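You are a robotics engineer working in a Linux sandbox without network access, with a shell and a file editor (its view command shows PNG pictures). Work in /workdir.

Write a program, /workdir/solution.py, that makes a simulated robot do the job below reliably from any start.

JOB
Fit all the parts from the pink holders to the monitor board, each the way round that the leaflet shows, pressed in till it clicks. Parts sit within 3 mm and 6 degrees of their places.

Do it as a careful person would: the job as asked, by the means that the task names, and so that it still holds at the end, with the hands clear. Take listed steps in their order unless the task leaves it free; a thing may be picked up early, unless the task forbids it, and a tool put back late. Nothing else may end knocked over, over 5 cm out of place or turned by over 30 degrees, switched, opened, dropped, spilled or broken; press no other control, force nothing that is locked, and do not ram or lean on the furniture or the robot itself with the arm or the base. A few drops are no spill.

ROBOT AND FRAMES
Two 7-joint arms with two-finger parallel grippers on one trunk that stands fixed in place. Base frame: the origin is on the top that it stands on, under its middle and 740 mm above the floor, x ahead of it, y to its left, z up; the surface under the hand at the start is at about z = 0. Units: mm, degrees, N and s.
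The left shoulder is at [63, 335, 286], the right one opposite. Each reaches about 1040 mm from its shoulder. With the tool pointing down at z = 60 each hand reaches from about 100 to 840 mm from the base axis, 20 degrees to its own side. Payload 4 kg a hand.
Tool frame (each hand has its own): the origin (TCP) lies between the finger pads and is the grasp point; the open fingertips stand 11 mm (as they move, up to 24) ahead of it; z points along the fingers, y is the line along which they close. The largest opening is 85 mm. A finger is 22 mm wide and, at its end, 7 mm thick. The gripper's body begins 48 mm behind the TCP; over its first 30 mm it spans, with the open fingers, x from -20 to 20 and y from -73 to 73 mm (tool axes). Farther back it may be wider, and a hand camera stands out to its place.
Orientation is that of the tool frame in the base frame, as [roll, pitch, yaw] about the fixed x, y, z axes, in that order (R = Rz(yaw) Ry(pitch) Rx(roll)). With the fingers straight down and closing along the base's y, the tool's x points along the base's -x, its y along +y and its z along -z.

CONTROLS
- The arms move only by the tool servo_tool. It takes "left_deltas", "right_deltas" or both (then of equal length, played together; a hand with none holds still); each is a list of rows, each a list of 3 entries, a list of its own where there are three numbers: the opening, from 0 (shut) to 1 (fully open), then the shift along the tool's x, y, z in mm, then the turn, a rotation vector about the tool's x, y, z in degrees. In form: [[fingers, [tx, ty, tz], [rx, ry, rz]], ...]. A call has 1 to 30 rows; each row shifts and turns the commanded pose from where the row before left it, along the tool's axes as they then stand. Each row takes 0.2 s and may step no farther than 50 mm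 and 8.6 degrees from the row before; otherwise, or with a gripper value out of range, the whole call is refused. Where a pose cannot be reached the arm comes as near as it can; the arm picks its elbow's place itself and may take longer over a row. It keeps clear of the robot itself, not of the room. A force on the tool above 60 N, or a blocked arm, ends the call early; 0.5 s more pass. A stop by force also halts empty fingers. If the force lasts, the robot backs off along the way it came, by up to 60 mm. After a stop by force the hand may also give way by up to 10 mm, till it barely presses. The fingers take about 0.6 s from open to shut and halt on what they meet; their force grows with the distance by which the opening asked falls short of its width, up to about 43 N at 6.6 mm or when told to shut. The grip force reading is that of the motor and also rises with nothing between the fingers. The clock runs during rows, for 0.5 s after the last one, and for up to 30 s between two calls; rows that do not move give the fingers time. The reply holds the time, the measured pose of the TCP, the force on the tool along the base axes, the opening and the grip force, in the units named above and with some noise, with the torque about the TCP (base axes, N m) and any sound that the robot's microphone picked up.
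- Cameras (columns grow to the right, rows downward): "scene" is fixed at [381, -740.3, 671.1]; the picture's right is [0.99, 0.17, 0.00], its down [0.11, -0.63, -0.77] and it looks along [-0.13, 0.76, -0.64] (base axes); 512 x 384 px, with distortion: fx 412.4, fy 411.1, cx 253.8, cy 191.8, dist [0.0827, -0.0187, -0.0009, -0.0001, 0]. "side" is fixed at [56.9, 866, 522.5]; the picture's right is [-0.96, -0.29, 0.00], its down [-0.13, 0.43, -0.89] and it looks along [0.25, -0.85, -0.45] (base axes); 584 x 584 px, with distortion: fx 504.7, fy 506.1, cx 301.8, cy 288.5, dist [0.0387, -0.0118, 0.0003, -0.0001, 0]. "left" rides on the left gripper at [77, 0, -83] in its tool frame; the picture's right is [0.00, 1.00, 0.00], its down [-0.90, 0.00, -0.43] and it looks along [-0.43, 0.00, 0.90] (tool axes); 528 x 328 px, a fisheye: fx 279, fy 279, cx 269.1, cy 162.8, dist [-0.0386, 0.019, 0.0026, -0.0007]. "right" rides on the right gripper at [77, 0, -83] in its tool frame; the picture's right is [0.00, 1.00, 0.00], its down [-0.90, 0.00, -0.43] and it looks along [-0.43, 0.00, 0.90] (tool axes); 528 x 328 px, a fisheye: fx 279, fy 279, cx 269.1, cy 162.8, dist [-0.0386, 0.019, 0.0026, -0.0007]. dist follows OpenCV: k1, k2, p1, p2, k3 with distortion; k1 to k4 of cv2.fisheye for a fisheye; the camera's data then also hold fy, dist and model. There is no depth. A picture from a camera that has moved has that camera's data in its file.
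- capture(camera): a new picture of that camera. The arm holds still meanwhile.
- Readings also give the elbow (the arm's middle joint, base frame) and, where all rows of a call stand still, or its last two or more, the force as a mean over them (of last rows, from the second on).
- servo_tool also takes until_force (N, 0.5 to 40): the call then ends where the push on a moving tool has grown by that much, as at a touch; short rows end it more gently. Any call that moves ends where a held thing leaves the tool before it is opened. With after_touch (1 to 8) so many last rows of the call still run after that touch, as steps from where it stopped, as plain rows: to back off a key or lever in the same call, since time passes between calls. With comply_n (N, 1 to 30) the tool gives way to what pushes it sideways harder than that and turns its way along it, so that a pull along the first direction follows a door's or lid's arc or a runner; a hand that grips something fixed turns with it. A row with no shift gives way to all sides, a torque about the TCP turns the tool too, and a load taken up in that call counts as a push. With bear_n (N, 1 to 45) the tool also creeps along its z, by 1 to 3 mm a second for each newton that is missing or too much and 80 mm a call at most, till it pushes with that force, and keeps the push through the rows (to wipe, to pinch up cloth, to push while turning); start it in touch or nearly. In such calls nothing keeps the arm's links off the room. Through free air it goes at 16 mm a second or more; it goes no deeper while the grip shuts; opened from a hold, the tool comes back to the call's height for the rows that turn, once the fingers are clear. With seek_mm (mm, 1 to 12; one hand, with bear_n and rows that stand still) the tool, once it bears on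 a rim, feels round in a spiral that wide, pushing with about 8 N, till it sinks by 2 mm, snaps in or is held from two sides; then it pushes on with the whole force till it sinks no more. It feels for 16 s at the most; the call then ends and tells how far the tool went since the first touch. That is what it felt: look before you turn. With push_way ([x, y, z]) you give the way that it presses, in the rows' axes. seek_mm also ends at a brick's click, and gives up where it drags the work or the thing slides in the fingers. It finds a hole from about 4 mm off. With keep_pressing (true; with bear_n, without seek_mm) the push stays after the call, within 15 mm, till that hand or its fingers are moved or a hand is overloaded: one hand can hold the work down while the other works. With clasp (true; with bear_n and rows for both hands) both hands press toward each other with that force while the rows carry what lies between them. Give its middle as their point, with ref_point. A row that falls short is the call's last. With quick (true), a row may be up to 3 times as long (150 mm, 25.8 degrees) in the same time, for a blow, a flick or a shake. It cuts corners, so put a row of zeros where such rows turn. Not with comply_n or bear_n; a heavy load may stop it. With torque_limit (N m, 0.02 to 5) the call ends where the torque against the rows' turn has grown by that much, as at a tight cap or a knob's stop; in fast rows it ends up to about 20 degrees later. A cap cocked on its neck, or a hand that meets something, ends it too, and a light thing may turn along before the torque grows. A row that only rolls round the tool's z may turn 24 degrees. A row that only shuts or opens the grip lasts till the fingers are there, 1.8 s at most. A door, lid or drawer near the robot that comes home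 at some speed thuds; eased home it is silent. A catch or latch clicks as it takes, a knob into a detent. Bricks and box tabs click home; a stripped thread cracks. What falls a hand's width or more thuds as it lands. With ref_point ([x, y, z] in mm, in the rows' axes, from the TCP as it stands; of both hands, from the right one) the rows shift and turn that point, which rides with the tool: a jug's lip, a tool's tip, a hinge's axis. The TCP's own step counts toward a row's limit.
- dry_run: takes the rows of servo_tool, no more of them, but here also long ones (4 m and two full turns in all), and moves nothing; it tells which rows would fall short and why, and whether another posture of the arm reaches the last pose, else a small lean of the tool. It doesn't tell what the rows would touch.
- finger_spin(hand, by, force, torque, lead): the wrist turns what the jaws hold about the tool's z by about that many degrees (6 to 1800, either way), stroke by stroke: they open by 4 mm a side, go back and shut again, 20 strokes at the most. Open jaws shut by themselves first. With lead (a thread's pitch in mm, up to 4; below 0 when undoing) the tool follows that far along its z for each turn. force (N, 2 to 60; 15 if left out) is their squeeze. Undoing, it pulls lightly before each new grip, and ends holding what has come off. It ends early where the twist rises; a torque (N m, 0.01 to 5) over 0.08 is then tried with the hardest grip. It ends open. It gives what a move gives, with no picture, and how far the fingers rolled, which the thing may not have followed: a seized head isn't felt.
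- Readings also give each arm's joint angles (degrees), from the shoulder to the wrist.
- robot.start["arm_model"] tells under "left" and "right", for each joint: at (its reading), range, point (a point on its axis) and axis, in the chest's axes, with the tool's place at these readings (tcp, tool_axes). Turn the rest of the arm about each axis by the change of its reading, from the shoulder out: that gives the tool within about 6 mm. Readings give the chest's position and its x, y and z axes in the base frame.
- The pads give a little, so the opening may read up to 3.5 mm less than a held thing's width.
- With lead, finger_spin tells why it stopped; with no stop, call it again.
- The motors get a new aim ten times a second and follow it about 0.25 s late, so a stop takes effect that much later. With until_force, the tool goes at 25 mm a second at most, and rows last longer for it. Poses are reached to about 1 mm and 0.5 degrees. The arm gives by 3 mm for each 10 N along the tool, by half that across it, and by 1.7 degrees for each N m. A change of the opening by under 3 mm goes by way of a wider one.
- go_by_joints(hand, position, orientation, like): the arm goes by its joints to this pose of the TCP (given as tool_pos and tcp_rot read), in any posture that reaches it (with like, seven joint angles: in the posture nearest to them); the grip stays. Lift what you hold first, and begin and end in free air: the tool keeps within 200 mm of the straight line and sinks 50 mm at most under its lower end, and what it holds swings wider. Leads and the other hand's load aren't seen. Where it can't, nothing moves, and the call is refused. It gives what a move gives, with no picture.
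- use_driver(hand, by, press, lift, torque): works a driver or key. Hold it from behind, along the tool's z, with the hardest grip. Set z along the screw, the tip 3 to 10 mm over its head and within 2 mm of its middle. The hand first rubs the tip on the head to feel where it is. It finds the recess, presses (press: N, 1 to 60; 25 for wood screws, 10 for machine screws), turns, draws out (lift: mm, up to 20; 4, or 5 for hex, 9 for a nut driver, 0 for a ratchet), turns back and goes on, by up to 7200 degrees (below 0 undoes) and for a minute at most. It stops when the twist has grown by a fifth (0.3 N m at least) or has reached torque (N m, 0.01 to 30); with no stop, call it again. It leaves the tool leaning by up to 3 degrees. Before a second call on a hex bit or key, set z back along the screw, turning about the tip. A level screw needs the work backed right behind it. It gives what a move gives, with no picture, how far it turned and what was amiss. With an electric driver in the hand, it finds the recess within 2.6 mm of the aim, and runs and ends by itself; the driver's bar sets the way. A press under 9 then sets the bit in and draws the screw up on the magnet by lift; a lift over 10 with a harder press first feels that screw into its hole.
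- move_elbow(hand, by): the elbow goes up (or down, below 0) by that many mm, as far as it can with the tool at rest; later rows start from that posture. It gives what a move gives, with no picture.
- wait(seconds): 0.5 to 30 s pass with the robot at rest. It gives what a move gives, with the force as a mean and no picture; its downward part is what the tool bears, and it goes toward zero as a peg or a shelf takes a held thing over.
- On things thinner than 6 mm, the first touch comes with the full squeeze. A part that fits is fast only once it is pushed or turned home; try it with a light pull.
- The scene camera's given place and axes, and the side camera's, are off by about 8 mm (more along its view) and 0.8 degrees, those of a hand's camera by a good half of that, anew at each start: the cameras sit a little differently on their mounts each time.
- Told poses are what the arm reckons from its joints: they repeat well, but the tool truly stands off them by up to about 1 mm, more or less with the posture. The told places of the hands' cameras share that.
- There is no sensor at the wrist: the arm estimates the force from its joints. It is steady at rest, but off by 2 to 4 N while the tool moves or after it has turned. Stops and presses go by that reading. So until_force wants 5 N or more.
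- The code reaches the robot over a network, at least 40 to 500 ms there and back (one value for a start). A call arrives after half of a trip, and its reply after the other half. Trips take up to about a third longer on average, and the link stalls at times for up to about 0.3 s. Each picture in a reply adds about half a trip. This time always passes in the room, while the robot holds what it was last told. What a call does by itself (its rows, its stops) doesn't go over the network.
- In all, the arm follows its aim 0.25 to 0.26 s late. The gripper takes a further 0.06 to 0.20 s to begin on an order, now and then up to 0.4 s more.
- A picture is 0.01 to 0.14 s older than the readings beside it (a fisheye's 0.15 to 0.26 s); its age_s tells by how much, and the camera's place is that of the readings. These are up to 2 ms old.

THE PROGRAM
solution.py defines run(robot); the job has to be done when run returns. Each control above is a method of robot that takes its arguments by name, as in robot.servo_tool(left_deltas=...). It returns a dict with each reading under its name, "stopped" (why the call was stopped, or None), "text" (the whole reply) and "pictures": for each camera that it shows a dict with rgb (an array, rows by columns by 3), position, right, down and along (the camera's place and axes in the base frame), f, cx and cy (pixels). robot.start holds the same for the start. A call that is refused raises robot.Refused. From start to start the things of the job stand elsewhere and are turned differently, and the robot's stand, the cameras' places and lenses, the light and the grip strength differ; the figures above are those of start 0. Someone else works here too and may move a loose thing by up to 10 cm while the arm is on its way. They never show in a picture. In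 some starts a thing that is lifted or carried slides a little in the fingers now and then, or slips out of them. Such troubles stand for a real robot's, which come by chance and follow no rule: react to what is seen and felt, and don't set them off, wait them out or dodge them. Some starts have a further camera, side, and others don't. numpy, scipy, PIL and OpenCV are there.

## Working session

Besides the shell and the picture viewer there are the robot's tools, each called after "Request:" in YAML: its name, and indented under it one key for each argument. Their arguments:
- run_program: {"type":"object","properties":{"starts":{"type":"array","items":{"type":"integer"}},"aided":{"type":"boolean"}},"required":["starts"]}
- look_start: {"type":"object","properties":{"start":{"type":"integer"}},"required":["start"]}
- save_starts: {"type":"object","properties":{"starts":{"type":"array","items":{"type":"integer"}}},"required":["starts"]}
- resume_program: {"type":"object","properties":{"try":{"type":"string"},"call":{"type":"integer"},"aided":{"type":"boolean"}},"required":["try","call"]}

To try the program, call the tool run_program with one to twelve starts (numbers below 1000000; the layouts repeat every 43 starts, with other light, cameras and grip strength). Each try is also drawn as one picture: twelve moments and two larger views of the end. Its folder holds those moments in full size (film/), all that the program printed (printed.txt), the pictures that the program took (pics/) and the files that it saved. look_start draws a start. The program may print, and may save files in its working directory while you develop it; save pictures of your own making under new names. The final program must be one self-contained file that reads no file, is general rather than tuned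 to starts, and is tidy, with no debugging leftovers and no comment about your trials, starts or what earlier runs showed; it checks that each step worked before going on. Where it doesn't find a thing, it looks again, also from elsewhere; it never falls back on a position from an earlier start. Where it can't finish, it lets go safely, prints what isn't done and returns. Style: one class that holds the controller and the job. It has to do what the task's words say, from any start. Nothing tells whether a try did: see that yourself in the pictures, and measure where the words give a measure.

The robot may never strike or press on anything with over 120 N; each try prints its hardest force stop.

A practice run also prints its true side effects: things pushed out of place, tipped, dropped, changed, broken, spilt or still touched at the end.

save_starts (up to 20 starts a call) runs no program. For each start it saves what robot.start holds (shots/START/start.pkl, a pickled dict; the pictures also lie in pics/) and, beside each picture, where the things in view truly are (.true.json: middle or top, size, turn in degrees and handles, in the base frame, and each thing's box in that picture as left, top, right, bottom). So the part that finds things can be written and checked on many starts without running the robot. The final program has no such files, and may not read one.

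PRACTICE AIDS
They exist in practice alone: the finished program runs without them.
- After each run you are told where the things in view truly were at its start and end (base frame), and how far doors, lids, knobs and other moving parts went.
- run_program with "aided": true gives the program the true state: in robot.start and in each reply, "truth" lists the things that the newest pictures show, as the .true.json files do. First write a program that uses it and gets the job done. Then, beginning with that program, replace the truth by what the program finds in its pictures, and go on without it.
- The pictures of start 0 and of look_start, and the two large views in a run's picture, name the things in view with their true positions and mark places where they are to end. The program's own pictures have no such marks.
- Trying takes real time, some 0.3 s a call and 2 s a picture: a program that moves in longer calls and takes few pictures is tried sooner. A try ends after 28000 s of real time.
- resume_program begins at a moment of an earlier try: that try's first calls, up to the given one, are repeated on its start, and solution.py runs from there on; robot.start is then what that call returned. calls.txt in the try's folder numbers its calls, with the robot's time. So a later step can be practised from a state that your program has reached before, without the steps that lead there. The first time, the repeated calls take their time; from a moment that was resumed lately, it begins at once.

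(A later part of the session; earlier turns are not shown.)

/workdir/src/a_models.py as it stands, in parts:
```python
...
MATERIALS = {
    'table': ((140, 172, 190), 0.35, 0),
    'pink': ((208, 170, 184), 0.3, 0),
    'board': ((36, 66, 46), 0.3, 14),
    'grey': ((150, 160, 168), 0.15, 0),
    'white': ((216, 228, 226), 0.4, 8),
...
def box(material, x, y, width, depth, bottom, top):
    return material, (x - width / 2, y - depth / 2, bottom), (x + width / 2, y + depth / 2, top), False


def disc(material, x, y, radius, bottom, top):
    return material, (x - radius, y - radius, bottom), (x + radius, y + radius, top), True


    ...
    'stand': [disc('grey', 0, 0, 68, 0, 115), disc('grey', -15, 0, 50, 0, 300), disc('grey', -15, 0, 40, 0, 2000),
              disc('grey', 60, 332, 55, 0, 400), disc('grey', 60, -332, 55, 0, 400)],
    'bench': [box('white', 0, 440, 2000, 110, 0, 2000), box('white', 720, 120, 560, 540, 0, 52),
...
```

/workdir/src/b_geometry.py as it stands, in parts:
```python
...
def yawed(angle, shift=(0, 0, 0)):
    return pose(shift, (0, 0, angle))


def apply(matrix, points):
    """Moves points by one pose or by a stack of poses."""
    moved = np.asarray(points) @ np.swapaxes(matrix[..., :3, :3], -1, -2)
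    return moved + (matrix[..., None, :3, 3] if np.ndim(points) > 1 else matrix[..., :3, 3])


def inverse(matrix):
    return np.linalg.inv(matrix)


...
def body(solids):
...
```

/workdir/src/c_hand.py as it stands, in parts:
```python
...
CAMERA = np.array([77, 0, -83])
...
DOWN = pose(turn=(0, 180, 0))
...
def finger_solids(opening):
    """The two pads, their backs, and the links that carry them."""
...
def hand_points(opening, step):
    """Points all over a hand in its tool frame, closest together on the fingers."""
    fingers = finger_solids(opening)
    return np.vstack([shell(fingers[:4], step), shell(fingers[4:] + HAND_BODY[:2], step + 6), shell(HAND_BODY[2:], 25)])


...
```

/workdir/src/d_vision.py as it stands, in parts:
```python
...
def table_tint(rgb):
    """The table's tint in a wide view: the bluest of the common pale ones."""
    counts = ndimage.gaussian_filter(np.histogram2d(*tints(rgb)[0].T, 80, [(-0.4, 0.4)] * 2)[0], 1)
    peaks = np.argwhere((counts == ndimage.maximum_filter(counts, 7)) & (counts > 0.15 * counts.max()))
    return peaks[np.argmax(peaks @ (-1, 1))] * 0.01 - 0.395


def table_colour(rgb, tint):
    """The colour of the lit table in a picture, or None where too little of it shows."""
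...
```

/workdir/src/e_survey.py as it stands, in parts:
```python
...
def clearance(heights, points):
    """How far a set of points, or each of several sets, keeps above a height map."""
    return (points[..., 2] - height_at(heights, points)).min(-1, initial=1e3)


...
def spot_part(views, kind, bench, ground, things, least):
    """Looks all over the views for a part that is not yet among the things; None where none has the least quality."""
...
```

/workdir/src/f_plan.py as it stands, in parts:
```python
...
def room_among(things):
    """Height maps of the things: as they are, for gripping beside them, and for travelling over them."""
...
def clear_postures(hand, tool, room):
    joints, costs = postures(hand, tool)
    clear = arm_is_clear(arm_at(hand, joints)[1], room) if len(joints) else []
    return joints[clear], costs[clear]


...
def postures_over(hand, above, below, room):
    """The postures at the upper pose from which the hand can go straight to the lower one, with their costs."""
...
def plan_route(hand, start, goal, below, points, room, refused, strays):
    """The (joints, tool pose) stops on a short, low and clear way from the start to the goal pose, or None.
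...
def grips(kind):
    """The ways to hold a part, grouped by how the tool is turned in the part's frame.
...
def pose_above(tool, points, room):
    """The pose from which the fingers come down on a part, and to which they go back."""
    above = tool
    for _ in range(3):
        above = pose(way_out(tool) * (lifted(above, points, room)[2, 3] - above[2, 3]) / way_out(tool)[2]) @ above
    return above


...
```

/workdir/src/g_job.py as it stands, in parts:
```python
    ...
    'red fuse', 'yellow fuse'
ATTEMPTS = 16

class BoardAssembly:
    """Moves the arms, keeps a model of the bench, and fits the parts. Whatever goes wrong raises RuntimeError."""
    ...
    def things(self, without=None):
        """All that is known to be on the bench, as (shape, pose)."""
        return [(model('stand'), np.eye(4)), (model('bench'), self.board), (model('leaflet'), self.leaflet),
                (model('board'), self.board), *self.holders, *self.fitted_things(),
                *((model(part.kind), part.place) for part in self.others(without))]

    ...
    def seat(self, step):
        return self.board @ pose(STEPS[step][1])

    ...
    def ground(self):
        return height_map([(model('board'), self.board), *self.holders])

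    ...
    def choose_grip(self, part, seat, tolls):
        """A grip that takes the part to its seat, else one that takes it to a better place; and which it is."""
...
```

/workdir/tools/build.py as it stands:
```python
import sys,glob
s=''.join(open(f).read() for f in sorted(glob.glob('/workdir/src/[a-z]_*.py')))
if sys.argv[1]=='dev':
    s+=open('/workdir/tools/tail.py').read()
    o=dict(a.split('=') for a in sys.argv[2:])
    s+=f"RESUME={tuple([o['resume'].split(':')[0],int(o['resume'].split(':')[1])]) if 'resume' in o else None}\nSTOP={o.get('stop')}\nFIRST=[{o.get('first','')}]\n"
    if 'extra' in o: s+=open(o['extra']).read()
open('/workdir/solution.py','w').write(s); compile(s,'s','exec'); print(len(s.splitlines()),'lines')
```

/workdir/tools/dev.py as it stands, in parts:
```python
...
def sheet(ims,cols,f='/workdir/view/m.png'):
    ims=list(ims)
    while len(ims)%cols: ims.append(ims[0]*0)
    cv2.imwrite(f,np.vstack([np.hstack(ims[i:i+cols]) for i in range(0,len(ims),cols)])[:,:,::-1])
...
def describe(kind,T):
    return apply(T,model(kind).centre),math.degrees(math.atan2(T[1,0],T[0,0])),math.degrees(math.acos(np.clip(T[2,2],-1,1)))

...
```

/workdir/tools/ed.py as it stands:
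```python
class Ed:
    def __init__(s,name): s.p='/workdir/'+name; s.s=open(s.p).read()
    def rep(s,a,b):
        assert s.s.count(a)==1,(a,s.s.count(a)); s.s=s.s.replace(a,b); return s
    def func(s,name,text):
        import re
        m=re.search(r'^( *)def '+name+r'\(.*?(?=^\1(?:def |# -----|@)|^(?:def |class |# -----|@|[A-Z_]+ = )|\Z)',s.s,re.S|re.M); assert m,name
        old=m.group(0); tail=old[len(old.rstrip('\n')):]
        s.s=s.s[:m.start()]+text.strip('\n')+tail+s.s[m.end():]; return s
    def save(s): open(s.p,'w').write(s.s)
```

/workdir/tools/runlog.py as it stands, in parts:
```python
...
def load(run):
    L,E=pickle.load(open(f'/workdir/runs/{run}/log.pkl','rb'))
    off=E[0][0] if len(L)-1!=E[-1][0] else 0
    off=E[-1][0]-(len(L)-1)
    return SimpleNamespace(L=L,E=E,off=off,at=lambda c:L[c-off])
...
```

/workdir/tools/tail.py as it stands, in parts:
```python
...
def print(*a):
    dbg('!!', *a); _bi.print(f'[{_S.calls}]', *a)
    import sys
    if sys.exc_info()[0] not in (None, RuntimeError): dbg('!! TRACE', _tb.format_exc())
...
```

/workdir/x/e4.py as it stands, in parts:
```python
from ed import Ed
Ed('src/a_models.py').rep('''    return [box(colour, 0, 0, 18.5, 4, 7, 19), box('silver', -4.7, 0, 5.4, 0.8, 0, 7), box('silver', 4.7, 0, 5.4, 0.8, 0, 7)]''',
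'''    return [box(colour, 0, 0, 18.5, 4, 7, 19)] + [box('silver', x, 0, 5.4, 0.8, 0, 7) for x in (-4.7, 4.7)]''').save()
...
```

```bash
cd /workdir && awk '$2>1230 && $2<2060' runs/034_start124/calls.txt | awk '{printf "%s:%d:%s ", $1,$2,substr($4,1,2)} END{print ""}' | fold -w 200
```

```text
508:1230:se 509:1232:se 510:1235:se 511:1241:go 512:1246:go 513:1258:go 514:1259:go 515:1262:se 516:1265:se 517:1267:se 518:1270:se 519:1273:se 520:1275:go 521:1277:go 522:1279:wa 523:1279:ca 524:1282
:go 525:1283:wa 526:1284:ca 527:1286:go 528:1287:wa 529:1288:ca 530:1292:se 531:1298:se 532:1303:se 533:1308:se 534:1315:se 535:1317:go 536:1318:wa 537:1319:ca 538:1321:go 539:1322:wa 540:1323:ca 541:
1326:go 542:1328:wa 543:1328:ca 544:1332:go 545:1335:go 546:1340:go 547:1342:go 548:1344:wa 549:1344:ca 550:1347:go 551:1348:wa 552:1349:ca 553:1351:go 554:1352:wa 555:1353:ca 556:1356:se 557:1361:se 
558:1366:se 559:1371:se 560:1376:se 561:1378:go 562:1379:wa 563:1380:ca 564:1383:go 565:1385:wa 566:1385:ca 567:1387:go 568:1389:wa 569:1389:ca 570:1393:go 571:1396:go 572:1400:go 573:1403:go 574:1404
:wa 575:1405:ca 576:1407:go 577:1409:wa 578:1409:ca 579:1413:go 580:1415:wa 581:1415:ca 582:1419:se 583:1425:se 584:1430:se 585:1435:se 586:1441:se 587:1444:go 588:1445:wa 589:1446:ca 590:1449:go 591:
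1450:wa 592:1450:ca 593:1453:go 594:1454:wa 595:1455:ca 596:1458:go 597:1462:go 598:1466:go 599:1469:go 600:1471:wa 601:1471:ca 602:1475:go 603:1476:wa 604:1477:ca 605:1479:go 606:1480:wa 607:1481:ca 
608:1484:se 609:1490:se 610:1496:se 611:1500:se 612:1507:se 613:1509:go 614:1510:wa 615:1511:ca 616:1513:go 617:1515:wa 618:1515:ca 619:1517:go 620:1519:wa 621:1519:ca 622:1523:se 623:1528:se 624:1533
:se 625:1538:se 626:1543:se 627:1545:go 628:1547:wa 629:1547:ca 630:1550:go 631:1551:wa 632:1552:ca 633:1556:go 634:1557:wa 635:1558:ca 636:1563:se 637:1567:go 638:1570:go 639:1571:wa 640:1572:ca 641:
1575:se 642:1577:se 643:1579:se 644:1582:se 645:1585:go 646:1588:go 647:1590:go 648:1592:go 649:1596:se 650:1599:se 651:1601:se 652:1604:se 653:1607:se 654:1610:go 655:1613:go 656:1615:wa 657:1615:ca 
658:1618:go 659:1619:wa 660:1620:ca 661:1622:go 662:1623:wa 663:1624:ca 664:1628:go 665:1631:go 666:1636:go 667:1640:go 668:1641:wa 669:1641:ca 670:1644:go 671:1645:wa 672:1645:ca 673:1651:go 674:1652
:wa 675:1653:ca 676:1658:go 677:1661:go 678:1665:go 679:1669:go 680:1670:wa 681:1670:ca 682:1674:go 683:1675:wa 684:1676:ca 685:1683:go 686:1687:go 687:1688:wa 688:1688:ca 689:1692:se 690:1695:go 691:
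1700:go 692:1701:wa 693:1702:ca 694:1704:se 695:1707:se 696:1709:se 697:1712:se 698:1727:go 699:1728:wa 700:1729:ca 701:1732:se 702:1734:se 703:1735:wa 704:1736:ca 705:1738:se 706:1740:se 707:1743:se 
708:1745:se 709:1748:se 710:1750:se 711:1753:se 712:1754:wa 713:1755:ca 714:1757:se 715:1759:se 716:1760:go 717:1762:se 718:1766:se 719:1768:se 720:1770:se 721:1772:se 722:1775:se 723:1777:go 724:1778
:wa 725:1778:ca 726:1782:go 727:1784:wa 728:1784:ca 729:1788:go 730:1789:wa 731:1790:ca 732:1797:se 733:1811:go 734:1812:wa 735:1812:ca 736:1815:se 737:1818:se 738:1820:se 739:1822:se 740:1825:se 741:
1828:go 742:1831:se 743:1834:se 744:1836:se 745:1839:se 746:1842:se 747:1844:go 748:1846:wa 749:1846:ca 750:1849:go 751:1850:wa 752:1851:ca 753:1856:go 754:1858:wa 755:1858:ca 756:1862:go 757:1865:go 
758:1867:se 759:1875:go 760:1876:wa 761:1877:ca 762:1880:se 763:1882:se 764:1884:se 765:1886:se 766:1889:se 767:1890:go 768:1895:go 769:1899:go 770:1900:wa 771:1901:ca 772:1904:se 773:1906:se 774:1907
:wa 775:1908:ca 776:1910:se 777:1912:se 778:1915:se 779:1917:se 780:1920:se 781:1922:se 782:1924:wa 783:1924:ca 784:1927:se 785:1929:se 786:1932:go 787:1933:wa 788:1933:ca 789:1935:go 790:1937:wa 791:
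1937:ca 792:1939:go 793:1941:wa 794:1941:ca 795:1945:se 796:1948:go 797:1952:go 798:1953:wa 799:1953:ca 800:1956:se 801:1959:se 802:1961:se 803:1963:se 804:1965:se 805:1968:se 806:1971:se 807:1973:go 
808:1976:go 809:1977:wa 810:1978:ca 811:1981:go 812:1982:wa 813:1983:ca 814:1984:go 815:1986:wa 816:1986:ca 817:1992:se 818:1994:go 819:1998:se 820:2001:se 821:2005:se 822:2008:se 823:2011:se 824:2012
:go 825:2014:wa 826:2014:ca 827:2016:go 828:2018:wa 829:2018:ca 830:2020:go 831:2022:wa 832:2022:ca 833:2030:go 834:2033:go 835:2036:se 836:2047:go 837:2049:wa 838:2049:ca 839:2052:se 840:2054:se 841:
2057:se 842:2059:se 
```

```bash
cd /workdir && ls -d runs/*start38 runs/*start81 2>/dev/null; ls runs/034_start124/pics | grep png | sort -n | awk -F_ '$1>530 && $1<720' | tr '\n' ' '; ls runs/034_start124/pics | grep -c png; grep -c capture runs/034_start124/calls.txt; grep capture runs/034_start124/calls.txt | awk '{print NR":"$1}' | sed -n 108,170p | tr '\n' ' '
```

```text
runs/025_start38
533_left.png 540_left.png 546_left.png 549_left.png 553_left.png 559_right.png 578_right.png 581_right.png 584_right.png 592_right.png 595_right.png 598_right.png 605_right.png 608_right.png 611_right.png 619_right.png 622_right.png 625_right.png 632_right.png 635_right.png 638_right.png 646_right.png 649_right.png 652_right.png 658_right.png 661_right.png 665_right.png 673_right.png 676_right.png 679_right.png 687_right.png 690_right.png 694_right.png 699_right.png 718_right.png 194
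190
108:563 109:566 110:569 111:575 112:578 113:581 114:589 115:592 116:595 117:601 118:604 119:607 120:615 121:618 122:621 123:629 124:632 125:635 126:640 127:657 128:660 129:663 130:669 131:672 132:675 133:681 134:684 135:688 136:693 137:700 138:704 139:713 140:725 141:728 142:731 143:735 144:749 145:752 146:755 147:761 148:771 149:775 150:783 151:788 152:791 153:794 154:799 155:810 156:813 157:816 158:826 159:829 160:832 161:838 162:847 163:850 164:853 165:859 166:876 167:879 168:882 169:887 170:896 
```

```bash
cd /workdir && tools/py - <<'E'
from dev import *
fs=['540_left','546_left','553_left','559_right','578_right','581_right','584_right','592_right','699_right']
ims=[]
for f in fs:
    im=cv2.imread(f'runs/034_start124/pics/{f}.png')[:,:,::-1].copy(); cv2.putText(im,f,(3,14),0,.5,(255,255,0),1); ims.append(im)
sheet(ims,3)
E
for f in 559_right 578_right 581_right 584_right 699_right 718_right; do cut -c1-150 runs/034_start124/pics/$f.json; echo; done
```

```text
{"position": [204.9, 6.9, 112.8], "right": [0.0267, 0.9997, 0.0051], "down": [0.4549, -0.0167, 0.8904], "along": [0.8901, -0.0215, -0.4551], "f": 279.

{"position": [156.9, 204.9, 178.8], "right": [-0.3338, 0.9427, 0.0021], "down": [0.8515, 0.3005, 0.4296], "along": [0.4043, 0.1452, -0.903], "f": 279.

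{"position": [221.8, 23.7, 179.2], "right": [-0.3337, 0.9426, 0.0025], "down": [0.8517, 0.3005, 0.4292], "along": [0.4038, 0.1453, -0.9032], "f": 279.

{"position": [113.6, 86.7, 178.7], "right": [-0.3339, 0.9426, 0.0025], "down": [0.8515, 0.3005, 0.4297], "along": [0.4043, 0.1456, -0.9029], "f": 279.

{"position": [75.9, 118.1, 111.1], "right": [-0.0042, 1.0, -0.0036], "down": [0.4517, 0.0051, 0.8922], "along": [0.8922, 0.0021, -0.4517], "f": 279.0,

{"position": [252.9, 157.1, 186.4], "right": [0.858, -0.5136, 0.0005], "down": [-0.4639, -0.7746, 0.43], "along": [-0.2205, -0.3692, -0.9028], "f": 27
```

View /workdir/view/m.png

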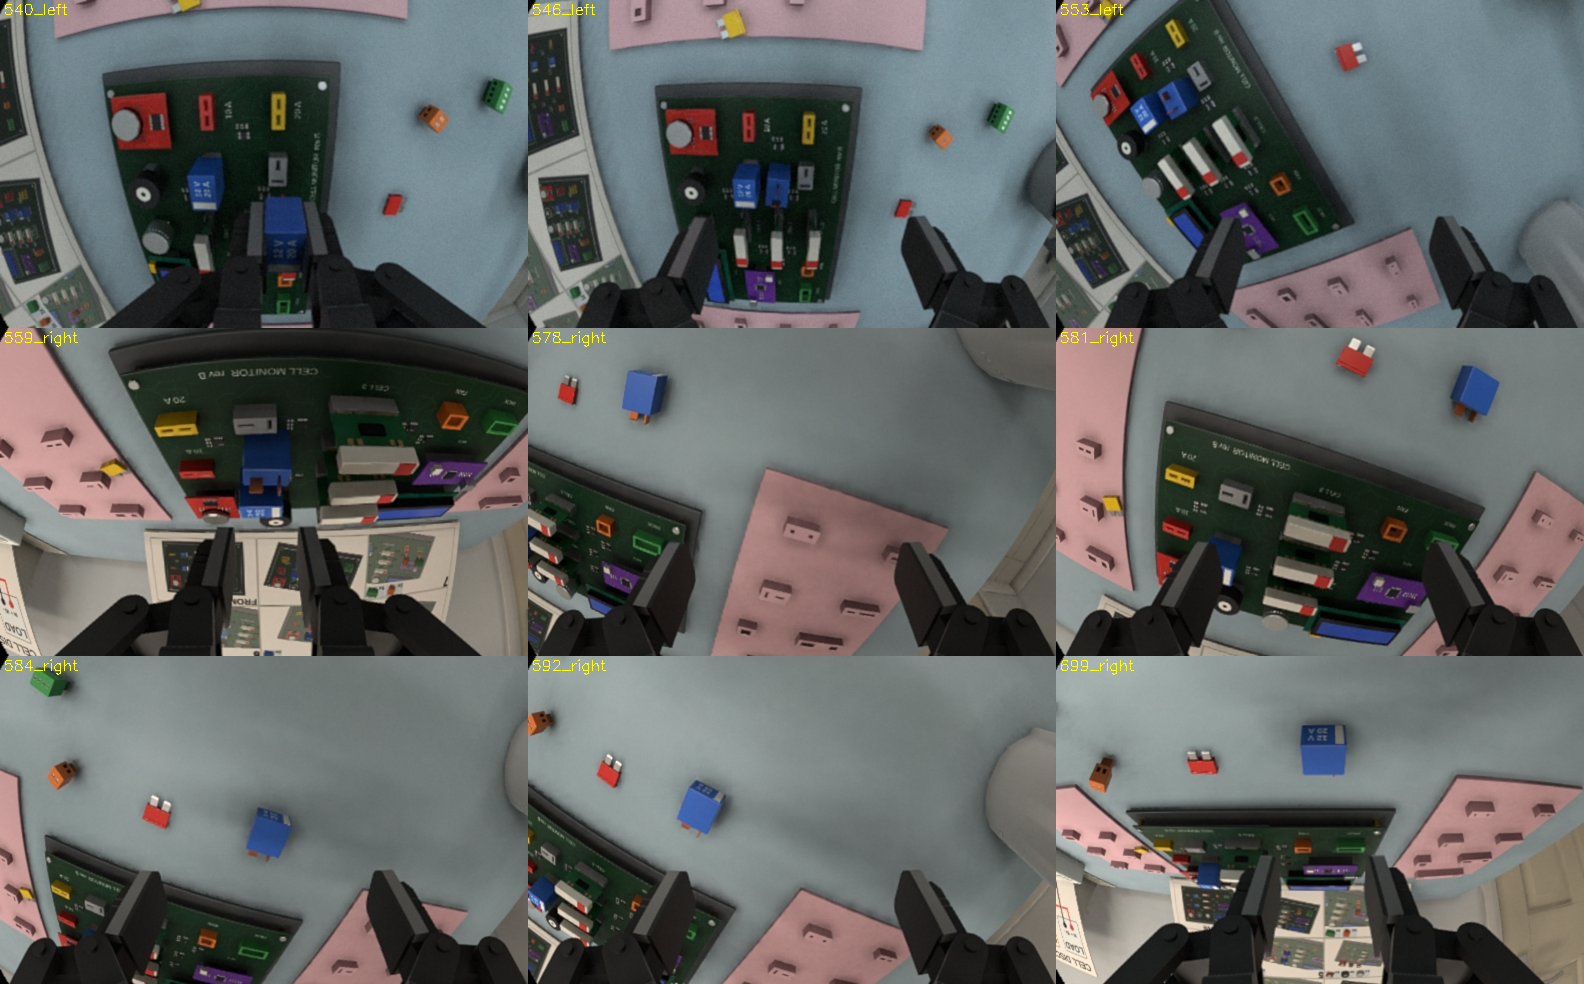

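```bash
cd /workdir && cat > x/noway.py <<'E'
from runlog import *
import json
exec(open('/workdir/src/g_job.py').read())
R=load('025_start38'); S=SimpleNamespace(**R.E[-1][1])
C=np.eye(4); C[:3,:3]=np.array([[0,1,0],[-.903,0,-.43],[-.43,0,.903]]).T; C[:3,3]=CAMERA
def vw(f):
    pic=json.load(open(f'/workdir/runs/034_start124/pics/{f}.json')); rgb=cv2.imread(f'/workdir/runs/034_start124/pics/{f}.png')[:,:,::-1].copy()
    T=np.eye(4); u,_,vt=np.linalg.svd(np.array([pic['right'],pic['down'],pic['along']]).T); T[:3,:3]=u@vt; T[:3,3]=pic['position']
    tc=table_colour(rgb,table_tint(rgb)); gain=np.float32(np.array(MATERIALS['table'][0])/tc); rgb=np.minimum(rgb*gain,255*gain.min())
    tool=T@inverse(C); tool[:3,:3]=Rotation.from_matrix(tool[:3,:3]).as_matrix()
    return SimpleNamespace(pose=T,tool=tool,rgb=rgb,smooth=np.sqrt(cv2.GaussianBlur(rgb,(0,0),0.5)+8),focal=np.array([pic['f'],pic['fy']]),centre=np.array([pic['cx'],pic['cy']]),dist=pic['dist'],fingers=(body(finger_solids(85)),tool))
job=BoardAssembly.__new__(BoardAssembly); job.__dict__.update(S.__dict__); job.fitted=set(range(9)); job.loose=[]; job.random=np.random.default_rng(0)
vs=[vw(f) for f in ('578_right','581_right','584_right')]
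part=spot_part(vs,'relay',job.bench,job.ground(),job.things(),0.2); print(describe('relay',part.place),part.quality)
job.loose=[part]+[SimpleNamespace(kind=k,place=yawed(0,p)) for k,p in (('orange plug',(203,-36,0)),('green plug',(140,-60,0)))]
job.room=room_among(job.things())
if __name__=='__main__':
  tolls=np.zeros((2,len(grips('relay'))))
  for n in range(8):
    grip,direct=job.choose_grip(part,job.seat(9),tolls)
    tolls[grip.key]+=tolls[grip.key]-tolls[grip.key[0]].min()+.7; tolls[grip.key[0]]+=2
    h=grip.hand; below=grip.source@grip.tool; pts=hand_points(round(grip.opening),12); goal=pose_above(below,pts,job.room)
    ends,costs=postures_over(h,goal,below,job.room)
    start=vs[-1].tool if h=='right' else yawed(0,(180,600,320))@DOWN
    j=clear_postures(h,start,job.room)[0][0]
    rs=[plan_route(h,(j,start),goal,below,pts,job.room,[],job.random.normal(0,25,(c,7))) for c in (0,12,24,24,40)]
    print(direct,h,round(grip.cost,1),goal[:3,3],'z',goal[:3,2],'x',goal[:3,0],'ends',len(ends),ends[:1].round(),costs[:1],'start',j.round(),[r and len(r) for r in rs],'clear',clearance(job.room.travel,apply(goal,pts)))
E
tools/py x/noway.py
```

```text
(array([436.29, 158.89,   7.55]), -179.84878863588534, 90.00002063668305) 0.8507686680032676
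False left 2.9 [442.29 158.91  88.68] z [-0. -0. -1.] x [ 1.  0. -0.] ends 71 [[ 24.  32.   0. 109.  -0.  39. -25.]] [0.04] start [ -66.   -2.    0.  106.    0.   76. -114.] [1, 1, 1, 1, 1] clear 5.0
False right 3.0 [442.29 158.91  88.68] z [-0. -0. -1.] x [-1. -0.  0.] ends 81 [[ 52.  54.   0.  62.   0.  64. 128.]] [0.16] start [ 66.  36. -13. 101.  10.  45. 116.] [1, 1, 1, 1, 1] clear 5.0
False left 4.9 [442.29 158.91  88.68] z [-0. -0. -1.] x [-1. -0.  0.] ends 71 [[ 24.  32.   0. 109.  -0.  39. 155.]] [0.04] start [ -66.   -2.    0.  106.    0.   76. -114.] [1, 1, 1, 1, 1] clear 5.0
False right 5.0 [442.29 158.91  88.68] z [-0. -0. -1.] x [ 1.  0. -0.] ends 81 [[ 52.  54.   0.  62.   0.  64. -52.]] [0.16] start [ 66.  36. -13. 101.  10.  45. 116.] [1, 1, 1, 1, 1] clear 5.0
False left 7.0 [444.93 158.91  89.93] z [-0.13 -0.   -0.99] x [-0.99 -0.    0.13] ends 69 [[ 14.  36. -12. 102.   5.  50. 152.]] [0.05] start [ -66.   -2.    0.  106.    0.   76. -114.] [1, 1, 1, 1, 1] clear 5.0
False right 7.2 [444.93 158.91  89.93] z [-0.13 -0.   -0.99] x [-0.99 -0.    0.13] ends 79 [[ 49.  58.   0.  53.  -6.  74. 133.]] [0.28] start [ 66.  36. -13. 101.  10.  45. 116.] [1, 1, 1, 1, 1] clear 5.0
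False left 9.3 [447.57 158.92  90.78] z [-0.26 -0.   -0.97] x [-0.97 -0.    0.26] ends 68 [[ 13.  41. -11.  94.   2.  60. 156.]] [0.05] start [ -66.   -2.    0.  106.    0.   76. -114.] [1, 1, 1, 1, 1] clear 5.0
False right 9.5 [439.39 158.9   90.81] z [ 0.13  0.   -0.99] x [-0.99 -0.   -0.13] ends 79 [[ 55.  50.   0.  70.   7.  56. 121.]] [0.19] start [ 66.  36. -13. 101.  10.  45. 116.] [1, 1, 1, 1, 1] clear 5.000000000000014
```

```bash
cd /workdir && sed -i "s/part=spot_part(vs,'relay',job.bench,job.ground(),job.things(),0.2)/part=fit_part(vs,'relay',np.array([197,119,8.]),job.ground(),job.things())/" x/noway.py && tools/py x/noway.py
```

```text
(array([199.73, 113.34,  11.25]), -115.72770133841924, 90.0001224736858) 0.9210407343069404
True right 3.6 [185.18 114.23  88.4 ] z [ 0.86 -0.05 -0.5 ] x [ 0.5  -0.03  0.87] ends 32 [[ 124.   59.   27.   99.   41.   57. -141.]] [1.29] start [ 66.  36. -13. 101.  10.  45. 116.] [None, None, None, None, None] clear 5.0
True right 6.2 [186.93 114.13  90.18] z [ 0.79 -0.05 -0.61] x [ 0.61 -0.04  0.79] ends 38 [[ 127.   57.   37.  101.   28.   48. -127.]] [1.51] start [ 66.  36. -13. 101.  10.  45. 116.] [2, 2, 2, 2, 2] clear 5.000000000000014
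True right 8.3 [185.18 114.23  88.4 ] z [ 0.86 -0.05 -0.5 ] x [ 0.5  -0.03  0.87] ends 32 [[ 124.   59.   27.   99.   41.   57. -141.]] [1.29] start [ 66.  36. -13. 101.  10.  45. 116.] [None, None, None, None, None] clear 5.0
True right 10.6 [186.74 114.14  91.57] z [ 0.71 -0.04 -0.71] x [-0.71  0.04 -0.71] ends 38 [[ 77.  53. -39. 102.  71.  83.  23.]] [1.17] start [ 66.  36. -13. 101.  10.  45. 116.] [2, 2, 2, 2, 2] clear 5.0
True right 12.8 [186.74 114.14  91.57] z [ 0.71 -0.04 -0.71] x [ 0.71 -0.04  0.71] ends 38 [[  77.   53.  -39.  102.   71.   83. -157.]] [1.19] start [ 66.  36. -13. 101.  10.  45. 116.] [2, 2, 2, 2, 2] clear 5.0
False right 12.8 [184.42 114.28  92.53] z [ 0.61 -0.04 -0.79] x [-0.79  0.05 -0.61] ends 28 [[ 78.  46. -32. 103.  64.  71.  31.]] [0.95] start [ 66.  36. -13. 101.  10.  45. 116.] [2, 2, 2, 2, 2] clear 5.0
False left 1.1 [196.15 113.56  91.98] z [-0.13  0.01 -0.99] x [ 0.99 -0.06 -0.13] ends 38 [[ 36.  21. -20. 134.   2.  31. -53.]] [0.86] start [ -66.   -2.    0.  106.    0.   76. -114.] [1, 1, 1, 1, 1] clear 5.0
False left 3.1 [196.15 113.56  91.98] z [-0.13  0.01 -0.99] x [-0.99  0.06  0.13] ends 38 [[ 36.  21. -20. 134.   2.  31. 127.]] [0.86] start [ -66.   -2.    0.  106.    0.   76. -114.] [1, 1, 1, 1, 1] clear 5.0
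```

```bash
cd /workdir; cat runs/029*/printed.txt runs/033*/printed.txt runs/034*/printed.txt | sed 's/^\[[0-9]*\] //' | sort | uniq -c | sort -rn | head -30; grep -B7 "board has moved" runs/033_start116/out.txt | cut -c1-200; for s in 117 122; do grep -B7 -A8 "buzzer: the fingers missed" runs/033_start$s/out.txt | cut -c1-190 | grep -v go_by; echo; done
```

```text
     36 All parts are fitted.
     11 relay: the arm finds no way
      5 relay: it slipped out of the fingers
      5 card: it slipped out of the fingers
      5 card: it is in its socket but has not clicked
      4 orange plug: it slipped out of the fingers
      4 clock: the arm finds no way
      3 yellow fuse: the fingers missed it
      3 yellow fuse: it slipped out of the fingers
      3 yellow fuse: it is not where it was
      3 yellow fuse: it is in its socket but has not clicked
      3 red fuse: it is not where it was
      3 display: it slipped out of the fingers
      3 controller: it slipped out of the fingers
      3 buzzer: the fingers missed it
      3 buzzer: it is not where it was
      2 yellow fuse: the hand has no room to put it there
      2 yellow fuse: the arm finds no way
      2 relay: the board has moved
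      2 red fuse: the fingers missed it
      2 red fuse: the arm finds no way
      2 red fuse: it slipped out of the fingers
      2 red fuse: it is in its socket but has not clicked
      2 card: it does not show clearly between the fingers
      1 yellow fuse: the fingers cannot get at it
      1 yellow fuse: it does not go in
      1 red fuse: the board has moved
      1 red fuse: something is in the way
      1 putting a part aside: it slipped out of the fingers
      1 orange plug: the arm finds no way
[547]     go_by l  t 1180.6 [373.5, -37.6, 98.0] F [-0.3, -1.0, 1.0] op 19.2 18.6   [ 37  53  -1  72 -18  81 -32]
[549]    track red fuse q 1.20 e 0.73 [354.5 -37.8  76.4] yaw 90.5 tilt 3 | err [ 0.5  0.2 -0.6] yaw -89.0 tilt 2 moved [-0.  -0.7 -0.3] [ 3.4  0.1 -0. ] 0.0s
[549]    refit_board [353.5  55.6  -0.1] [1.04, -0.07, 0.22] 0.1s
[550]     servo l {'until_force': 7} t 1184.3 [371.7, -37.8, 61.8] F [-0.1, -0.9, -1.0] op 19.2 18.8   
[551]     servo l  t 1186.0 [371.7, -37.8, 61.9] F [0.0, -1.2, -0.8] op 19.2 38.6 [0.02, -1.02, -0.9]   
[553]    track red fuse q 1.08 e 0.61 [354.4 -37.4  38.9] yaw 89.9 tilt 1 | err [ 0.4  0.6 -0.1] yaw -90.0 tilt 1 moved [ 0.2 -0.4 -0.1] [ 1.4  0.  -0.1] 0.1s
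[553]    refit_board NONE 0.1s
[553] !! red fuse: the board has moved
[342]    track buzzer q 1.18 e 0.63 [162.1 -69.7  10.3] yaw -29.4 tilt 0 | err [-0.9  1.3 -0.7] yaw 169.0 tilt 0 moved [-0.9  0.3 -0. ] [ 0. -0. -0.] 0.0s
[343]     servo l {'until_force': 7} t 708.0 [163.2, -70.0, 65.6] F [-0.8, -0.6, 1.4] op 37.5 0.0   
[344]     servo l {'until_force': 7} t 710.0 [162.7, -71.2, 36.5] F [-0.3, 1.9, -0.5] op 37.5 0.1   
[345]     servo l  t 712.0 [162.7, -71.1, 36.5] F [-0.4, 1.9, -0.8] op 18.3 0.1 [-0.2, 1.95, -0.69]   
[346]     servo l  t 713.8 [162.7, -71.2, 36.5] F [-0.3, 1.9, -0.7] op 37.5 0.1 [-0.3, 1.88, -0.69]   
[346] !! buzzer: the fingers missed it
[346] ===== 6 buzzer real 829 s
[347]     servo l  t 716.8 [162.9, -70.5, 89.9] F [-0.3, 0.8, -1.9] op 37.5 0.1 [-0.34, 0.9, -1.71]   
[348]     servo l  t 718.8 [162.8, -70.5, 89.7] F [-0.1, 0.8, -1.9] op 84.9 0.0 [-0.18, 0.74, -1.7]   
[357]    fit_part buzzer q -0.41 e 0.01 [134.6 -98.7  10.9] yaw 133.1 tilt 90 | err [-66.4 -81.7   1.9] yaw 170.0 tilt 32 0.5s
[357] !! buzzer: it is not where it was

[304]     servo r  t 648.0 [168.9, -29.2, 95.7] F [-1.3, 1.9, 0.9] op 37.4 0.0 [-1.38, 1.95, 1.01]   
[307]    track buzzer q 1.25 e 0.75 [152.   83.4  10.3] yaw 48.9 tilt 0 | err [-1.   0.4 -0.7] yaw 19.0 tilt 0 moved [ 0.   0.1 -0. ] [-0.  0. -0.] 0.0s
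[308]     servo r {'until_force': 7} t 655.5 [152.5, 83.9, 65.5] F [-0.7, 0.5, -0.8] op 37.4 0.1   
[309]     servo r {'until_force': 7} t 657.4 [152.8, 84.1, 36.2] F [-0.1, 0.7, -0.9] op 37.4 0.0   
[310]     servo r  t 659.4 [152.7, 84.2, 36.2] F [-0.3, 0.6, -0.9] op 18.5 0.0 [-0.2, 0.64, -0.85]   
[311]     servo r  t 661.2 [152.7, 84.2, 36.2] F [-0.2, 0.5, -0.8] op 37.4 0.1 [-0.15, 0.57, -0.83]   
[311] !! buzzer: the fingers missed it
[311] ===== 6 buzzer real 809 s
[312]     servo r  t 664.2 [152.8, 84.4, 90.5] F [0.4, -1.0, -0.4] op 37.4 0.0 [0.56, -1.03, -0.42]   
[313]     servo r  t 666.4 [152.7, 84.4, 90.2] F [0.4, -0.9, -0.4] op 85.0 0.0 [0.41, -0.85, -0.4]   
[322]    fit_part buzzer q -0.80 e 0.00 [145.3  69.9  11.1] yaw 104.5 tilt 65 | err [-15.7  84.9   2.1] yaw 14.0 tilt 32 0.4s
[322] !! buzzer: it is not where it was
```

```bash
cd /workdir && for s in 111 120 121; do grep -B9 -A8 "fuse: the fingers missed" runs/033_start$s/out.txt | cut -c1-190 | grep -v go_by; echo; done
```

```text
[516]     servo r  t 1042.9 [194.8, 238.4, 90.8] F [-0.9, 1.7, -2.5] op 85.1 0.1 [-1.18, 1.67, -2.81]   
[517]     servo r  t 1045.2 [194.8, 238.3, 91.5] F [-0.4, 1.1, -2.2] op 27.7 0.1 [-0.55, 1.32, -2.32]   
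[520]    track red fuse q 1.07 e 0.47 [250.2 336.8   2. ] yaw 121.8 tilt 90 | err [ 1.2  0.8 -0. ] yaw -58.0 tilt 88 moved [-0.   0.  -0.5] [-0. -0. -0.] 0.0s
[521]     servo r {'until_force': 7} t 1054.2 [249.6, 336.0, 56.9] F [0.7, -0.2, 0.7] op 27.7 0.1   
[522]     servo r {'until_force': 7} t 1056.1 [248.3, 336.4, 26.5] F [-1.4, 0.6, 1.3] op 27.7 0.1   
[523]     servo r {'until_force': 5} t 1058.3 [248.5, 336.5, 25.9] F [0.4, -0.6, 3.1] op 27.7 0.3   
[524]     servo r  t 1060.2 [250.6, 335.7, 26.3] F [0.5, -1.8, 3.4] op 15.2 1.0 [0.31, -1.43, 3.45]   
[525]     servo r  t 1062.4 [250.3, 335.6, 26.4] F [-0.8, 0.9, -2.2] op 27.0 0.0 [-0.63, 0.84, -1.91]   
[525] !! red fuse: the fingers missed it
[525] ===== 10 red fuse real 1276 s
[526]     servo r  t 1065.6 [249.6, 335.9, 89.1] F [0.7, -2.2, -3.1] op 27.0 0.0 [0.94, -2.24, -3.55]   
[527]     servo r  t 1067.8 [249.6, 335.9, 89.1] F [0.5, -2.1, -3.4] op 85.1 0.1 [0.68, -2.31, -3.23]   
[536]    fit_part red fuse q 0.12 e 0.18 [276.7 308.6   9.6] yaw 60.9 tilt 75 | err [-67.3 -56.4   7.6] yaw -57.0 tilt 88 0.5s
[536] !! red fuse: it is not where it was

[780]     servo l  t 1945.5 [193.9, -289.0, 89.7] F [1.0, -1.6, 0.1] op 32.6 0.0 [0.99, -1.68, 0.19]   
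[784]    track yellow fuse q 1.15 e 0.55 [ 200.7 -269.2    2. ] yaw 0.7 tilt 90 | err [ 0.7 -0.2 -0. ] yaw -179.0 tilt 88 moved [ 1.1  0.  -0.3] [ 0. -0. -0.] 0.0s
[785]     servo l {'until_force': 7} t 1958.6 [200.3, -247.4, 51.8] F [0.4, -0.3, 0.4] op 32.6 0.0   
[786]     servo l {'until_force': 7} t 1961.0 [200.2, -247.7, 23.0] F [0.0, 0.0, 0.6] op 32.6 0.1   
[787]     servo l {'until_force': 5} t 1963.1 [200.2, -248.1, 21.3] F [0.1, -0.4, 0.8] op 32.6 0.1  row 6 (left hand): the force on the tool changed by as much as was asked; the c 
[788]     servo l  t 1965.2 [200.0, -248.1, 21.7] F [-0.7, -0.3, 1.3] op 15.4 0.8 [-0.55, -0.2, 0.95]   
[789]     servo l  t 1967.3 [200.5, -247.6, 21.3] F [0.1, 0.7, 0.4] op 33.3 0.2 [-0.09, 0.62, 0.79]   
[789] !! yellow fuse: the fingers missed it
[789] ===== 11 yellow fuse real 2065 s
[790]     servo l  t 1970.8 [200.5, -248.0, 88.0] F [0.1, 0.1, 0.5] op 33.3 0.1 [0.16, -0.06, 0.11]   
[791]     servo l  t 1973.2 [200.4, -248.0, 87.8] F [0.0, 0.3, 0.1] op 85.1 0.1 [0.14, 0.25, 0.33]   

[613]     servo r  t 1495.5 [180.1, -599.9, 319.7] F [-2.1, 1.3, 1.6] op 33.3 0.0 [-1.89, 1.33, 1.69]   
[616]    track yellow fuse q 1.21 e 0.60 [ 426.1 -122.9    2. ] yaw -96.0 tilt 90 | err [0.1 0.1 0. ] yaw 84.0 tilt 88 moved [ 2.6 -0.   1.3] [ 0.  -0.4 -0. ] 0.0s
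[617]     servo r {'until_force': 7} t 1510.5 [429.2, -123.0, 54.9] F [-0.5, 1.8, 1.0] op 33.3 0.1   
[618]     servo r {'until_force': 7} t 1512.8 [429.3, -123.4, 25.8] F [-0.7, -0.5, -1.0] op 33.3 0.2   
[619]     servo r {'until_force': 5} t 1515.6 [429.7, -123.1, 23.3] F [0.4, -1.1, -0.7] op 33.3 0.1  row 9 (right hand): the force on the tool changed by as much as was asked; the  
[620]     servo r  t 1517.8 [429.9, -123.2, 24.2] F [1.5, -1.5, 2.0] op 15.3 0.5 [1.38, -1.56, 1.51]   
[621]     servo r  t 1519.9 [430.1, -123.1, 23.2] F [0.3, 0.0, -0.2] op 33.3 0.0 [0.62, 0.0, 0.1]   
[621] !! yellow fuse: the fingers missed it
[621] ===== 11 yellow fuse real 1610 s
[622]     servo r  t 1523.5 [429.6, -123.2, 90.5] F [0.9, 0.5, -1.5] op 33.3 0.1 [1.15, 0.46, -1.52]   
[623]     servo r  t 1525.9 [429.6, -123.2, 90.4] F [0.9, 0.1, -1.4] op 85.3 0.0 [0.75, 0.35, -1.51]   
[633]    fit_part yellow fuse q 0.37 e 0.28 [431.  -92.1   9.5] yaw -62.3 tilt 0 | err [-2.  -5.1  7.5] yaw 83.0 tilt 88 0.3s
```

```bash
cd /workdir && cp -r src src_v1 && tools/py - <<'E'
from ed import Ed
Ed('src/a_models.py').rep("""              disc('grey', 60, 332, 55, 0, 400), disc('grey', 60, -332, 55, 0, 400)],""","""              box('grey', -115, 0, 200, 60, 0, 2000), disc('grey', 60, 332, 55, 0, 400),
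              disc('grey', 60, -332, 55, 0, 400)],""").save()
E
tools/py x/noway.py; for f in $(grep -l "the arm finds no way" runs/029*/out.txt runs/028*/out.txt runs/033*/out.txt); do echo $f; grep -E "choose_grip|arm finds no way|fit_part" $f | grep -B2 "arm finds no way" | cut -c1-150 | head -9; done
```

```text
(array([199.73, 113.34,  11.25]), -115.72770133841924, 90.0001224736858) 0.9210407343069404
True right 4.2 [185.18 114.23  88.4 ] z [ 0.86 -0.05 -0.5 ] x [ 0.5  -0.03  0.87] ends 4 [[  78.   67.  -50.   99.  -97. -108.   13.]] [3.29] start [ 66.  36. -13. 101.  10.  45. 116.] [3, 3, 3, 3, 3] clear 5.0
True right 6.4 [186.93 114.13  90.18] z [ 0.79 -0.05 -0.61] x [ 0.61 -0.04  0.79] ends 12 [[  77.   60.  -45.  101. -103.  -95.   18.]] [1.98] start [ 66.  36. -13. 101.  10.  45. 116.] [2, 2, 2, 2, 2] clear 5.000000000000014
True right 8.6 [186.74 114.14  91.57] z [ 0.71 -0.04 -0.71] x [-0.71  0.04 -0.71] ends 20 [[ 77.  53. -39. 102.  71.  83.  23.]] [1.17] start [ 66.  36. -13. 101.  10.  45. 116.] [2, 2, 2, 2, 2] clear 5.0
True right 10.8 [186.74 114.14  91.57] z [ 0.71 -0.04 -0.71] x [ 0.71 -0.04  0.71] ends 20 [[  77.   53.  -39.  102.   71.   83. -157.]] [1.19] start [ 66.  36. -13. 101.  10.  45. 116.] [2, 2, 2, 2, 2] clear 5.0
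True right 12.9 [185.18 114.23  88.4 ] z [ 0.86 -0.05 -0.5 ] x [ 0.5  -0.03  0.87] ends 4 [[  78.   67.  -50.   99.  -97. -108.   13.]] [3.29] start [ 66.  36. -13. 101.  10.  45. 116.] [3, 3, 3, 3, 3] clear 5.0
False right 12.8 [184.42 114.28  92.53] z [ 0.61 -0.04 -0.79] x [-0.79  0.05 -0.61] ends 28 [[ 78.  46. -32. 103.  64.  71.  31.]] [0.95] start [ 66.  36. -13. 101.  10.  45. 116.] [2, 2, 2, 2, 2] clear 5.0
False left 1.1 [196.15 113.56  91.98] z [-0.13  0.01 -0.99] x [ 0.99 -0.06 -0.13] ends 38 [[ 36.  21. -20. 134.   2.  31. -53.]] [0.86] start [ -66.   -2.    0.  106.    0.   76. -114.] [1, 1, 1, 1, 1] clear 5.0
False left 3.1 [196.15 113.56  91.98] z [-0.13  0.01 -0.99] x [-0.99  0.06  0.13] ends 38 [[ 36.  21. -20. 134.   2.  31. 127.]] [0.86] start [ -66.   -2.    0.  106.    0.   76. -114.] [1, 1, 1, 1, 1] clear 5.0
runs/029_start105/out.txt
[286]    fit_part buzzer q 1.23 e 0.74 [268.9 373.   10.4] yaw 15.8 tilt 0 | err [-0.1 -1.  -0.6] yaw -177.0 tilt 0 0.4s
[286]    choose_grip direct True left cost 1.8 w 22 lean -7.5 tilts 7 7 open 37.0 tip [ 3.6  0.  12.7] to [399.  -41.7  17.6] 1.4s
[286] !! buzzer: the arm finds no way
runs/029_start108/out.txt
[520]    fit_part red fuse q 1.12 e 0.60 [158.6 337.6   2. ] yaw 173.2 tilt 90 | err [ 1.6 -0.4 -0. ] yaw -6.0 tilt 88 0.3s
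[520]    choose_grip direct False right cost 11.3 w 19 lean 172.5 tilts 7 8 open 33.0 tip [-6.6  0.2  9.5] to [167.5 267.    2. ] 1.8s
[533] !! red fuse: the arm finds no way
[544]    fit_part red fuse q 0.85 e 0.59 [158.7 337.6   2. ] yaw 173.7 tilt 90 | err [ 1.7 -0.4 -0. ] yaw -6.0 tilt 88 0.3s
[544]    choose_grip direct False right cost 13.2 w 19 lean -7.5 tilts 7 8 open 33.0 tip [ 6.6 -0.2  9.5] to [167.5 267.    2. ] 1.9s
[564] !! red fuse: the arm finds no way
runs/029_start109/out.txt
[574]    fit_part orange plug q 1.36 e 0.80 [108.5 451.1  11.3] yaw -8.0 tilt 0 | err [-0.5 -0.9 -0.7] yaw 172.0 tilt 0 0.4s
[574]    choose_grip direct True left cost 2.0 w 13 lean 22.5 tilts 23 23 open 27.0 tip [-0.  -1.4 12.9] to [251.3 153.3  17.6] 0.4s
[574] !! orange plug: the arm finds no way
runs/028_start62/out.txt
[371]    fit_part buzzer q 1.32 e 0.76 [268.1 374.1  10.3] yaw -97.8 tilt 0 | err [-0.9  0.1 -0.7] yaw -177.0 tilt 0 0.6s
[371]    choose_grip direct True left cost 1.8 w 22 lean -7.5 tilts 7 7 open 37.0 tip [ 3.6  0.  12.7] to [399.7 -40.9  17.6] 1.9s
[373] !! buzzer: the arm finds no way
runs/033_start115/out.txt
[371]    fit_part clock q 0.95 e 0.70 [ 306.5 -383.3    8.3] yaw 93.2 tilt 29 | err [-0.5 -0.3  0.3] yaw 93.0 tilt 29 0.9s
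[371]    choose_grip direct False right cost 3.3 w 34 lean -30.0 tilts 1 30 open 38.0 tip [0.  4.8 7.5] to [ 505. -360.    0.] 1.8s
[371] !! clock: the arm finds no way
[380]    fit_part clock q 1.17 e 0.73 [ 306.4 -383.2    8.3] yaw 93.1 tilt 29 | err [-0.6 -0.2  0.3] yaw 93.0 tilt 29 1.0s
[380]    choose_grip direct False right cost 5.3 w 34 lean 30.0 tilts 1 30 open 38.0 tip [0.  4.8 7.5] to [ 505. -360.    0.] 2.3s
[380] !! clock: the arm finds no way
[389]    fit_part clock q 1.24 e 0.78 [ 306.2 -383.2    8.3] yaw 93.2 tilt 29 | err [-0.8 -0.2  0.3] yaw 93.0 tilt 29 0.5s
[389]    choose_grip direct False right cost 8.0 w 34 lean -30.0 tilts 1 30 open 38.0 tip [0.  4.8 7.5] to [ 505. -360.    0.] 1.2s
[389] !! clock: the arm finds no way
runs/033_start119/out.txt
[732]    fit_part yellow fuse q 1.28 e 0.67 [242.1 109.8   2. ] yaw -91.3 tilt 90 | err [-0.9  0.8  0. ] yaw -91.0 tilt 88 0.3s
[732]    choose_grip direct True right cost 8.3 w 18 lean -30.0 tilts 60 30 open 33.0 tip [-0.  -8.3  9.6] to [312.7 -87.4  17.6] 0.3s
[734] !! yellow fuse: the arm finds no way
[745]    fit_part yellow fuse q 1.40 e 0.77 [242.6 109.6   2. ] yaw 88.5 tilt 90 | err [-0.4  0.6 -0. ] yaw -91.0 tilt 88 0.3s
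[745]    choose_grip direct True right cost 11.0 w 18 lean -30.0 tilts 60 30 open 33.0 tip [-0.  -8.3  9.6] to [312.4 -87.9  17.6] 0.4s
[749] !! yellow fuse: the arm finds no way
```

```bash
cd /workdir && tools/py - <<'E'
from ed import Ed
Ed('src/g_job.py').rep("ATTEMPTS = 16","ATTEMPTS = 24").save()
E
python3 tools/build.py final && cp solution.py final_v2.py && diff final_v1.py final_v2.py; md5sum solution.py; awk 'length>120' solution.py | wc -l; ls runs/033_start111/pics | head -4
```

```text
1996 lines
111c111,112
<               disc('grey', 60, 332, 55, 0, 400), disc('grey', 60, -332, 55, 0, 400)],
---
>               box('grey', -115, 0, 200, 60, 0, 2000), disc('grey', 60, 332, 55, 0, 400),
>               disc('grey', 60, -332, 55, 0, 400)],
1338c1339
< ATTEMPTS = 16
---
> ATTEMPTS = 24
9d8bfc3bf15426068113412056357f48  solution.py
0
000_left.json
000_left.png
000_right.json
000_right.png
```

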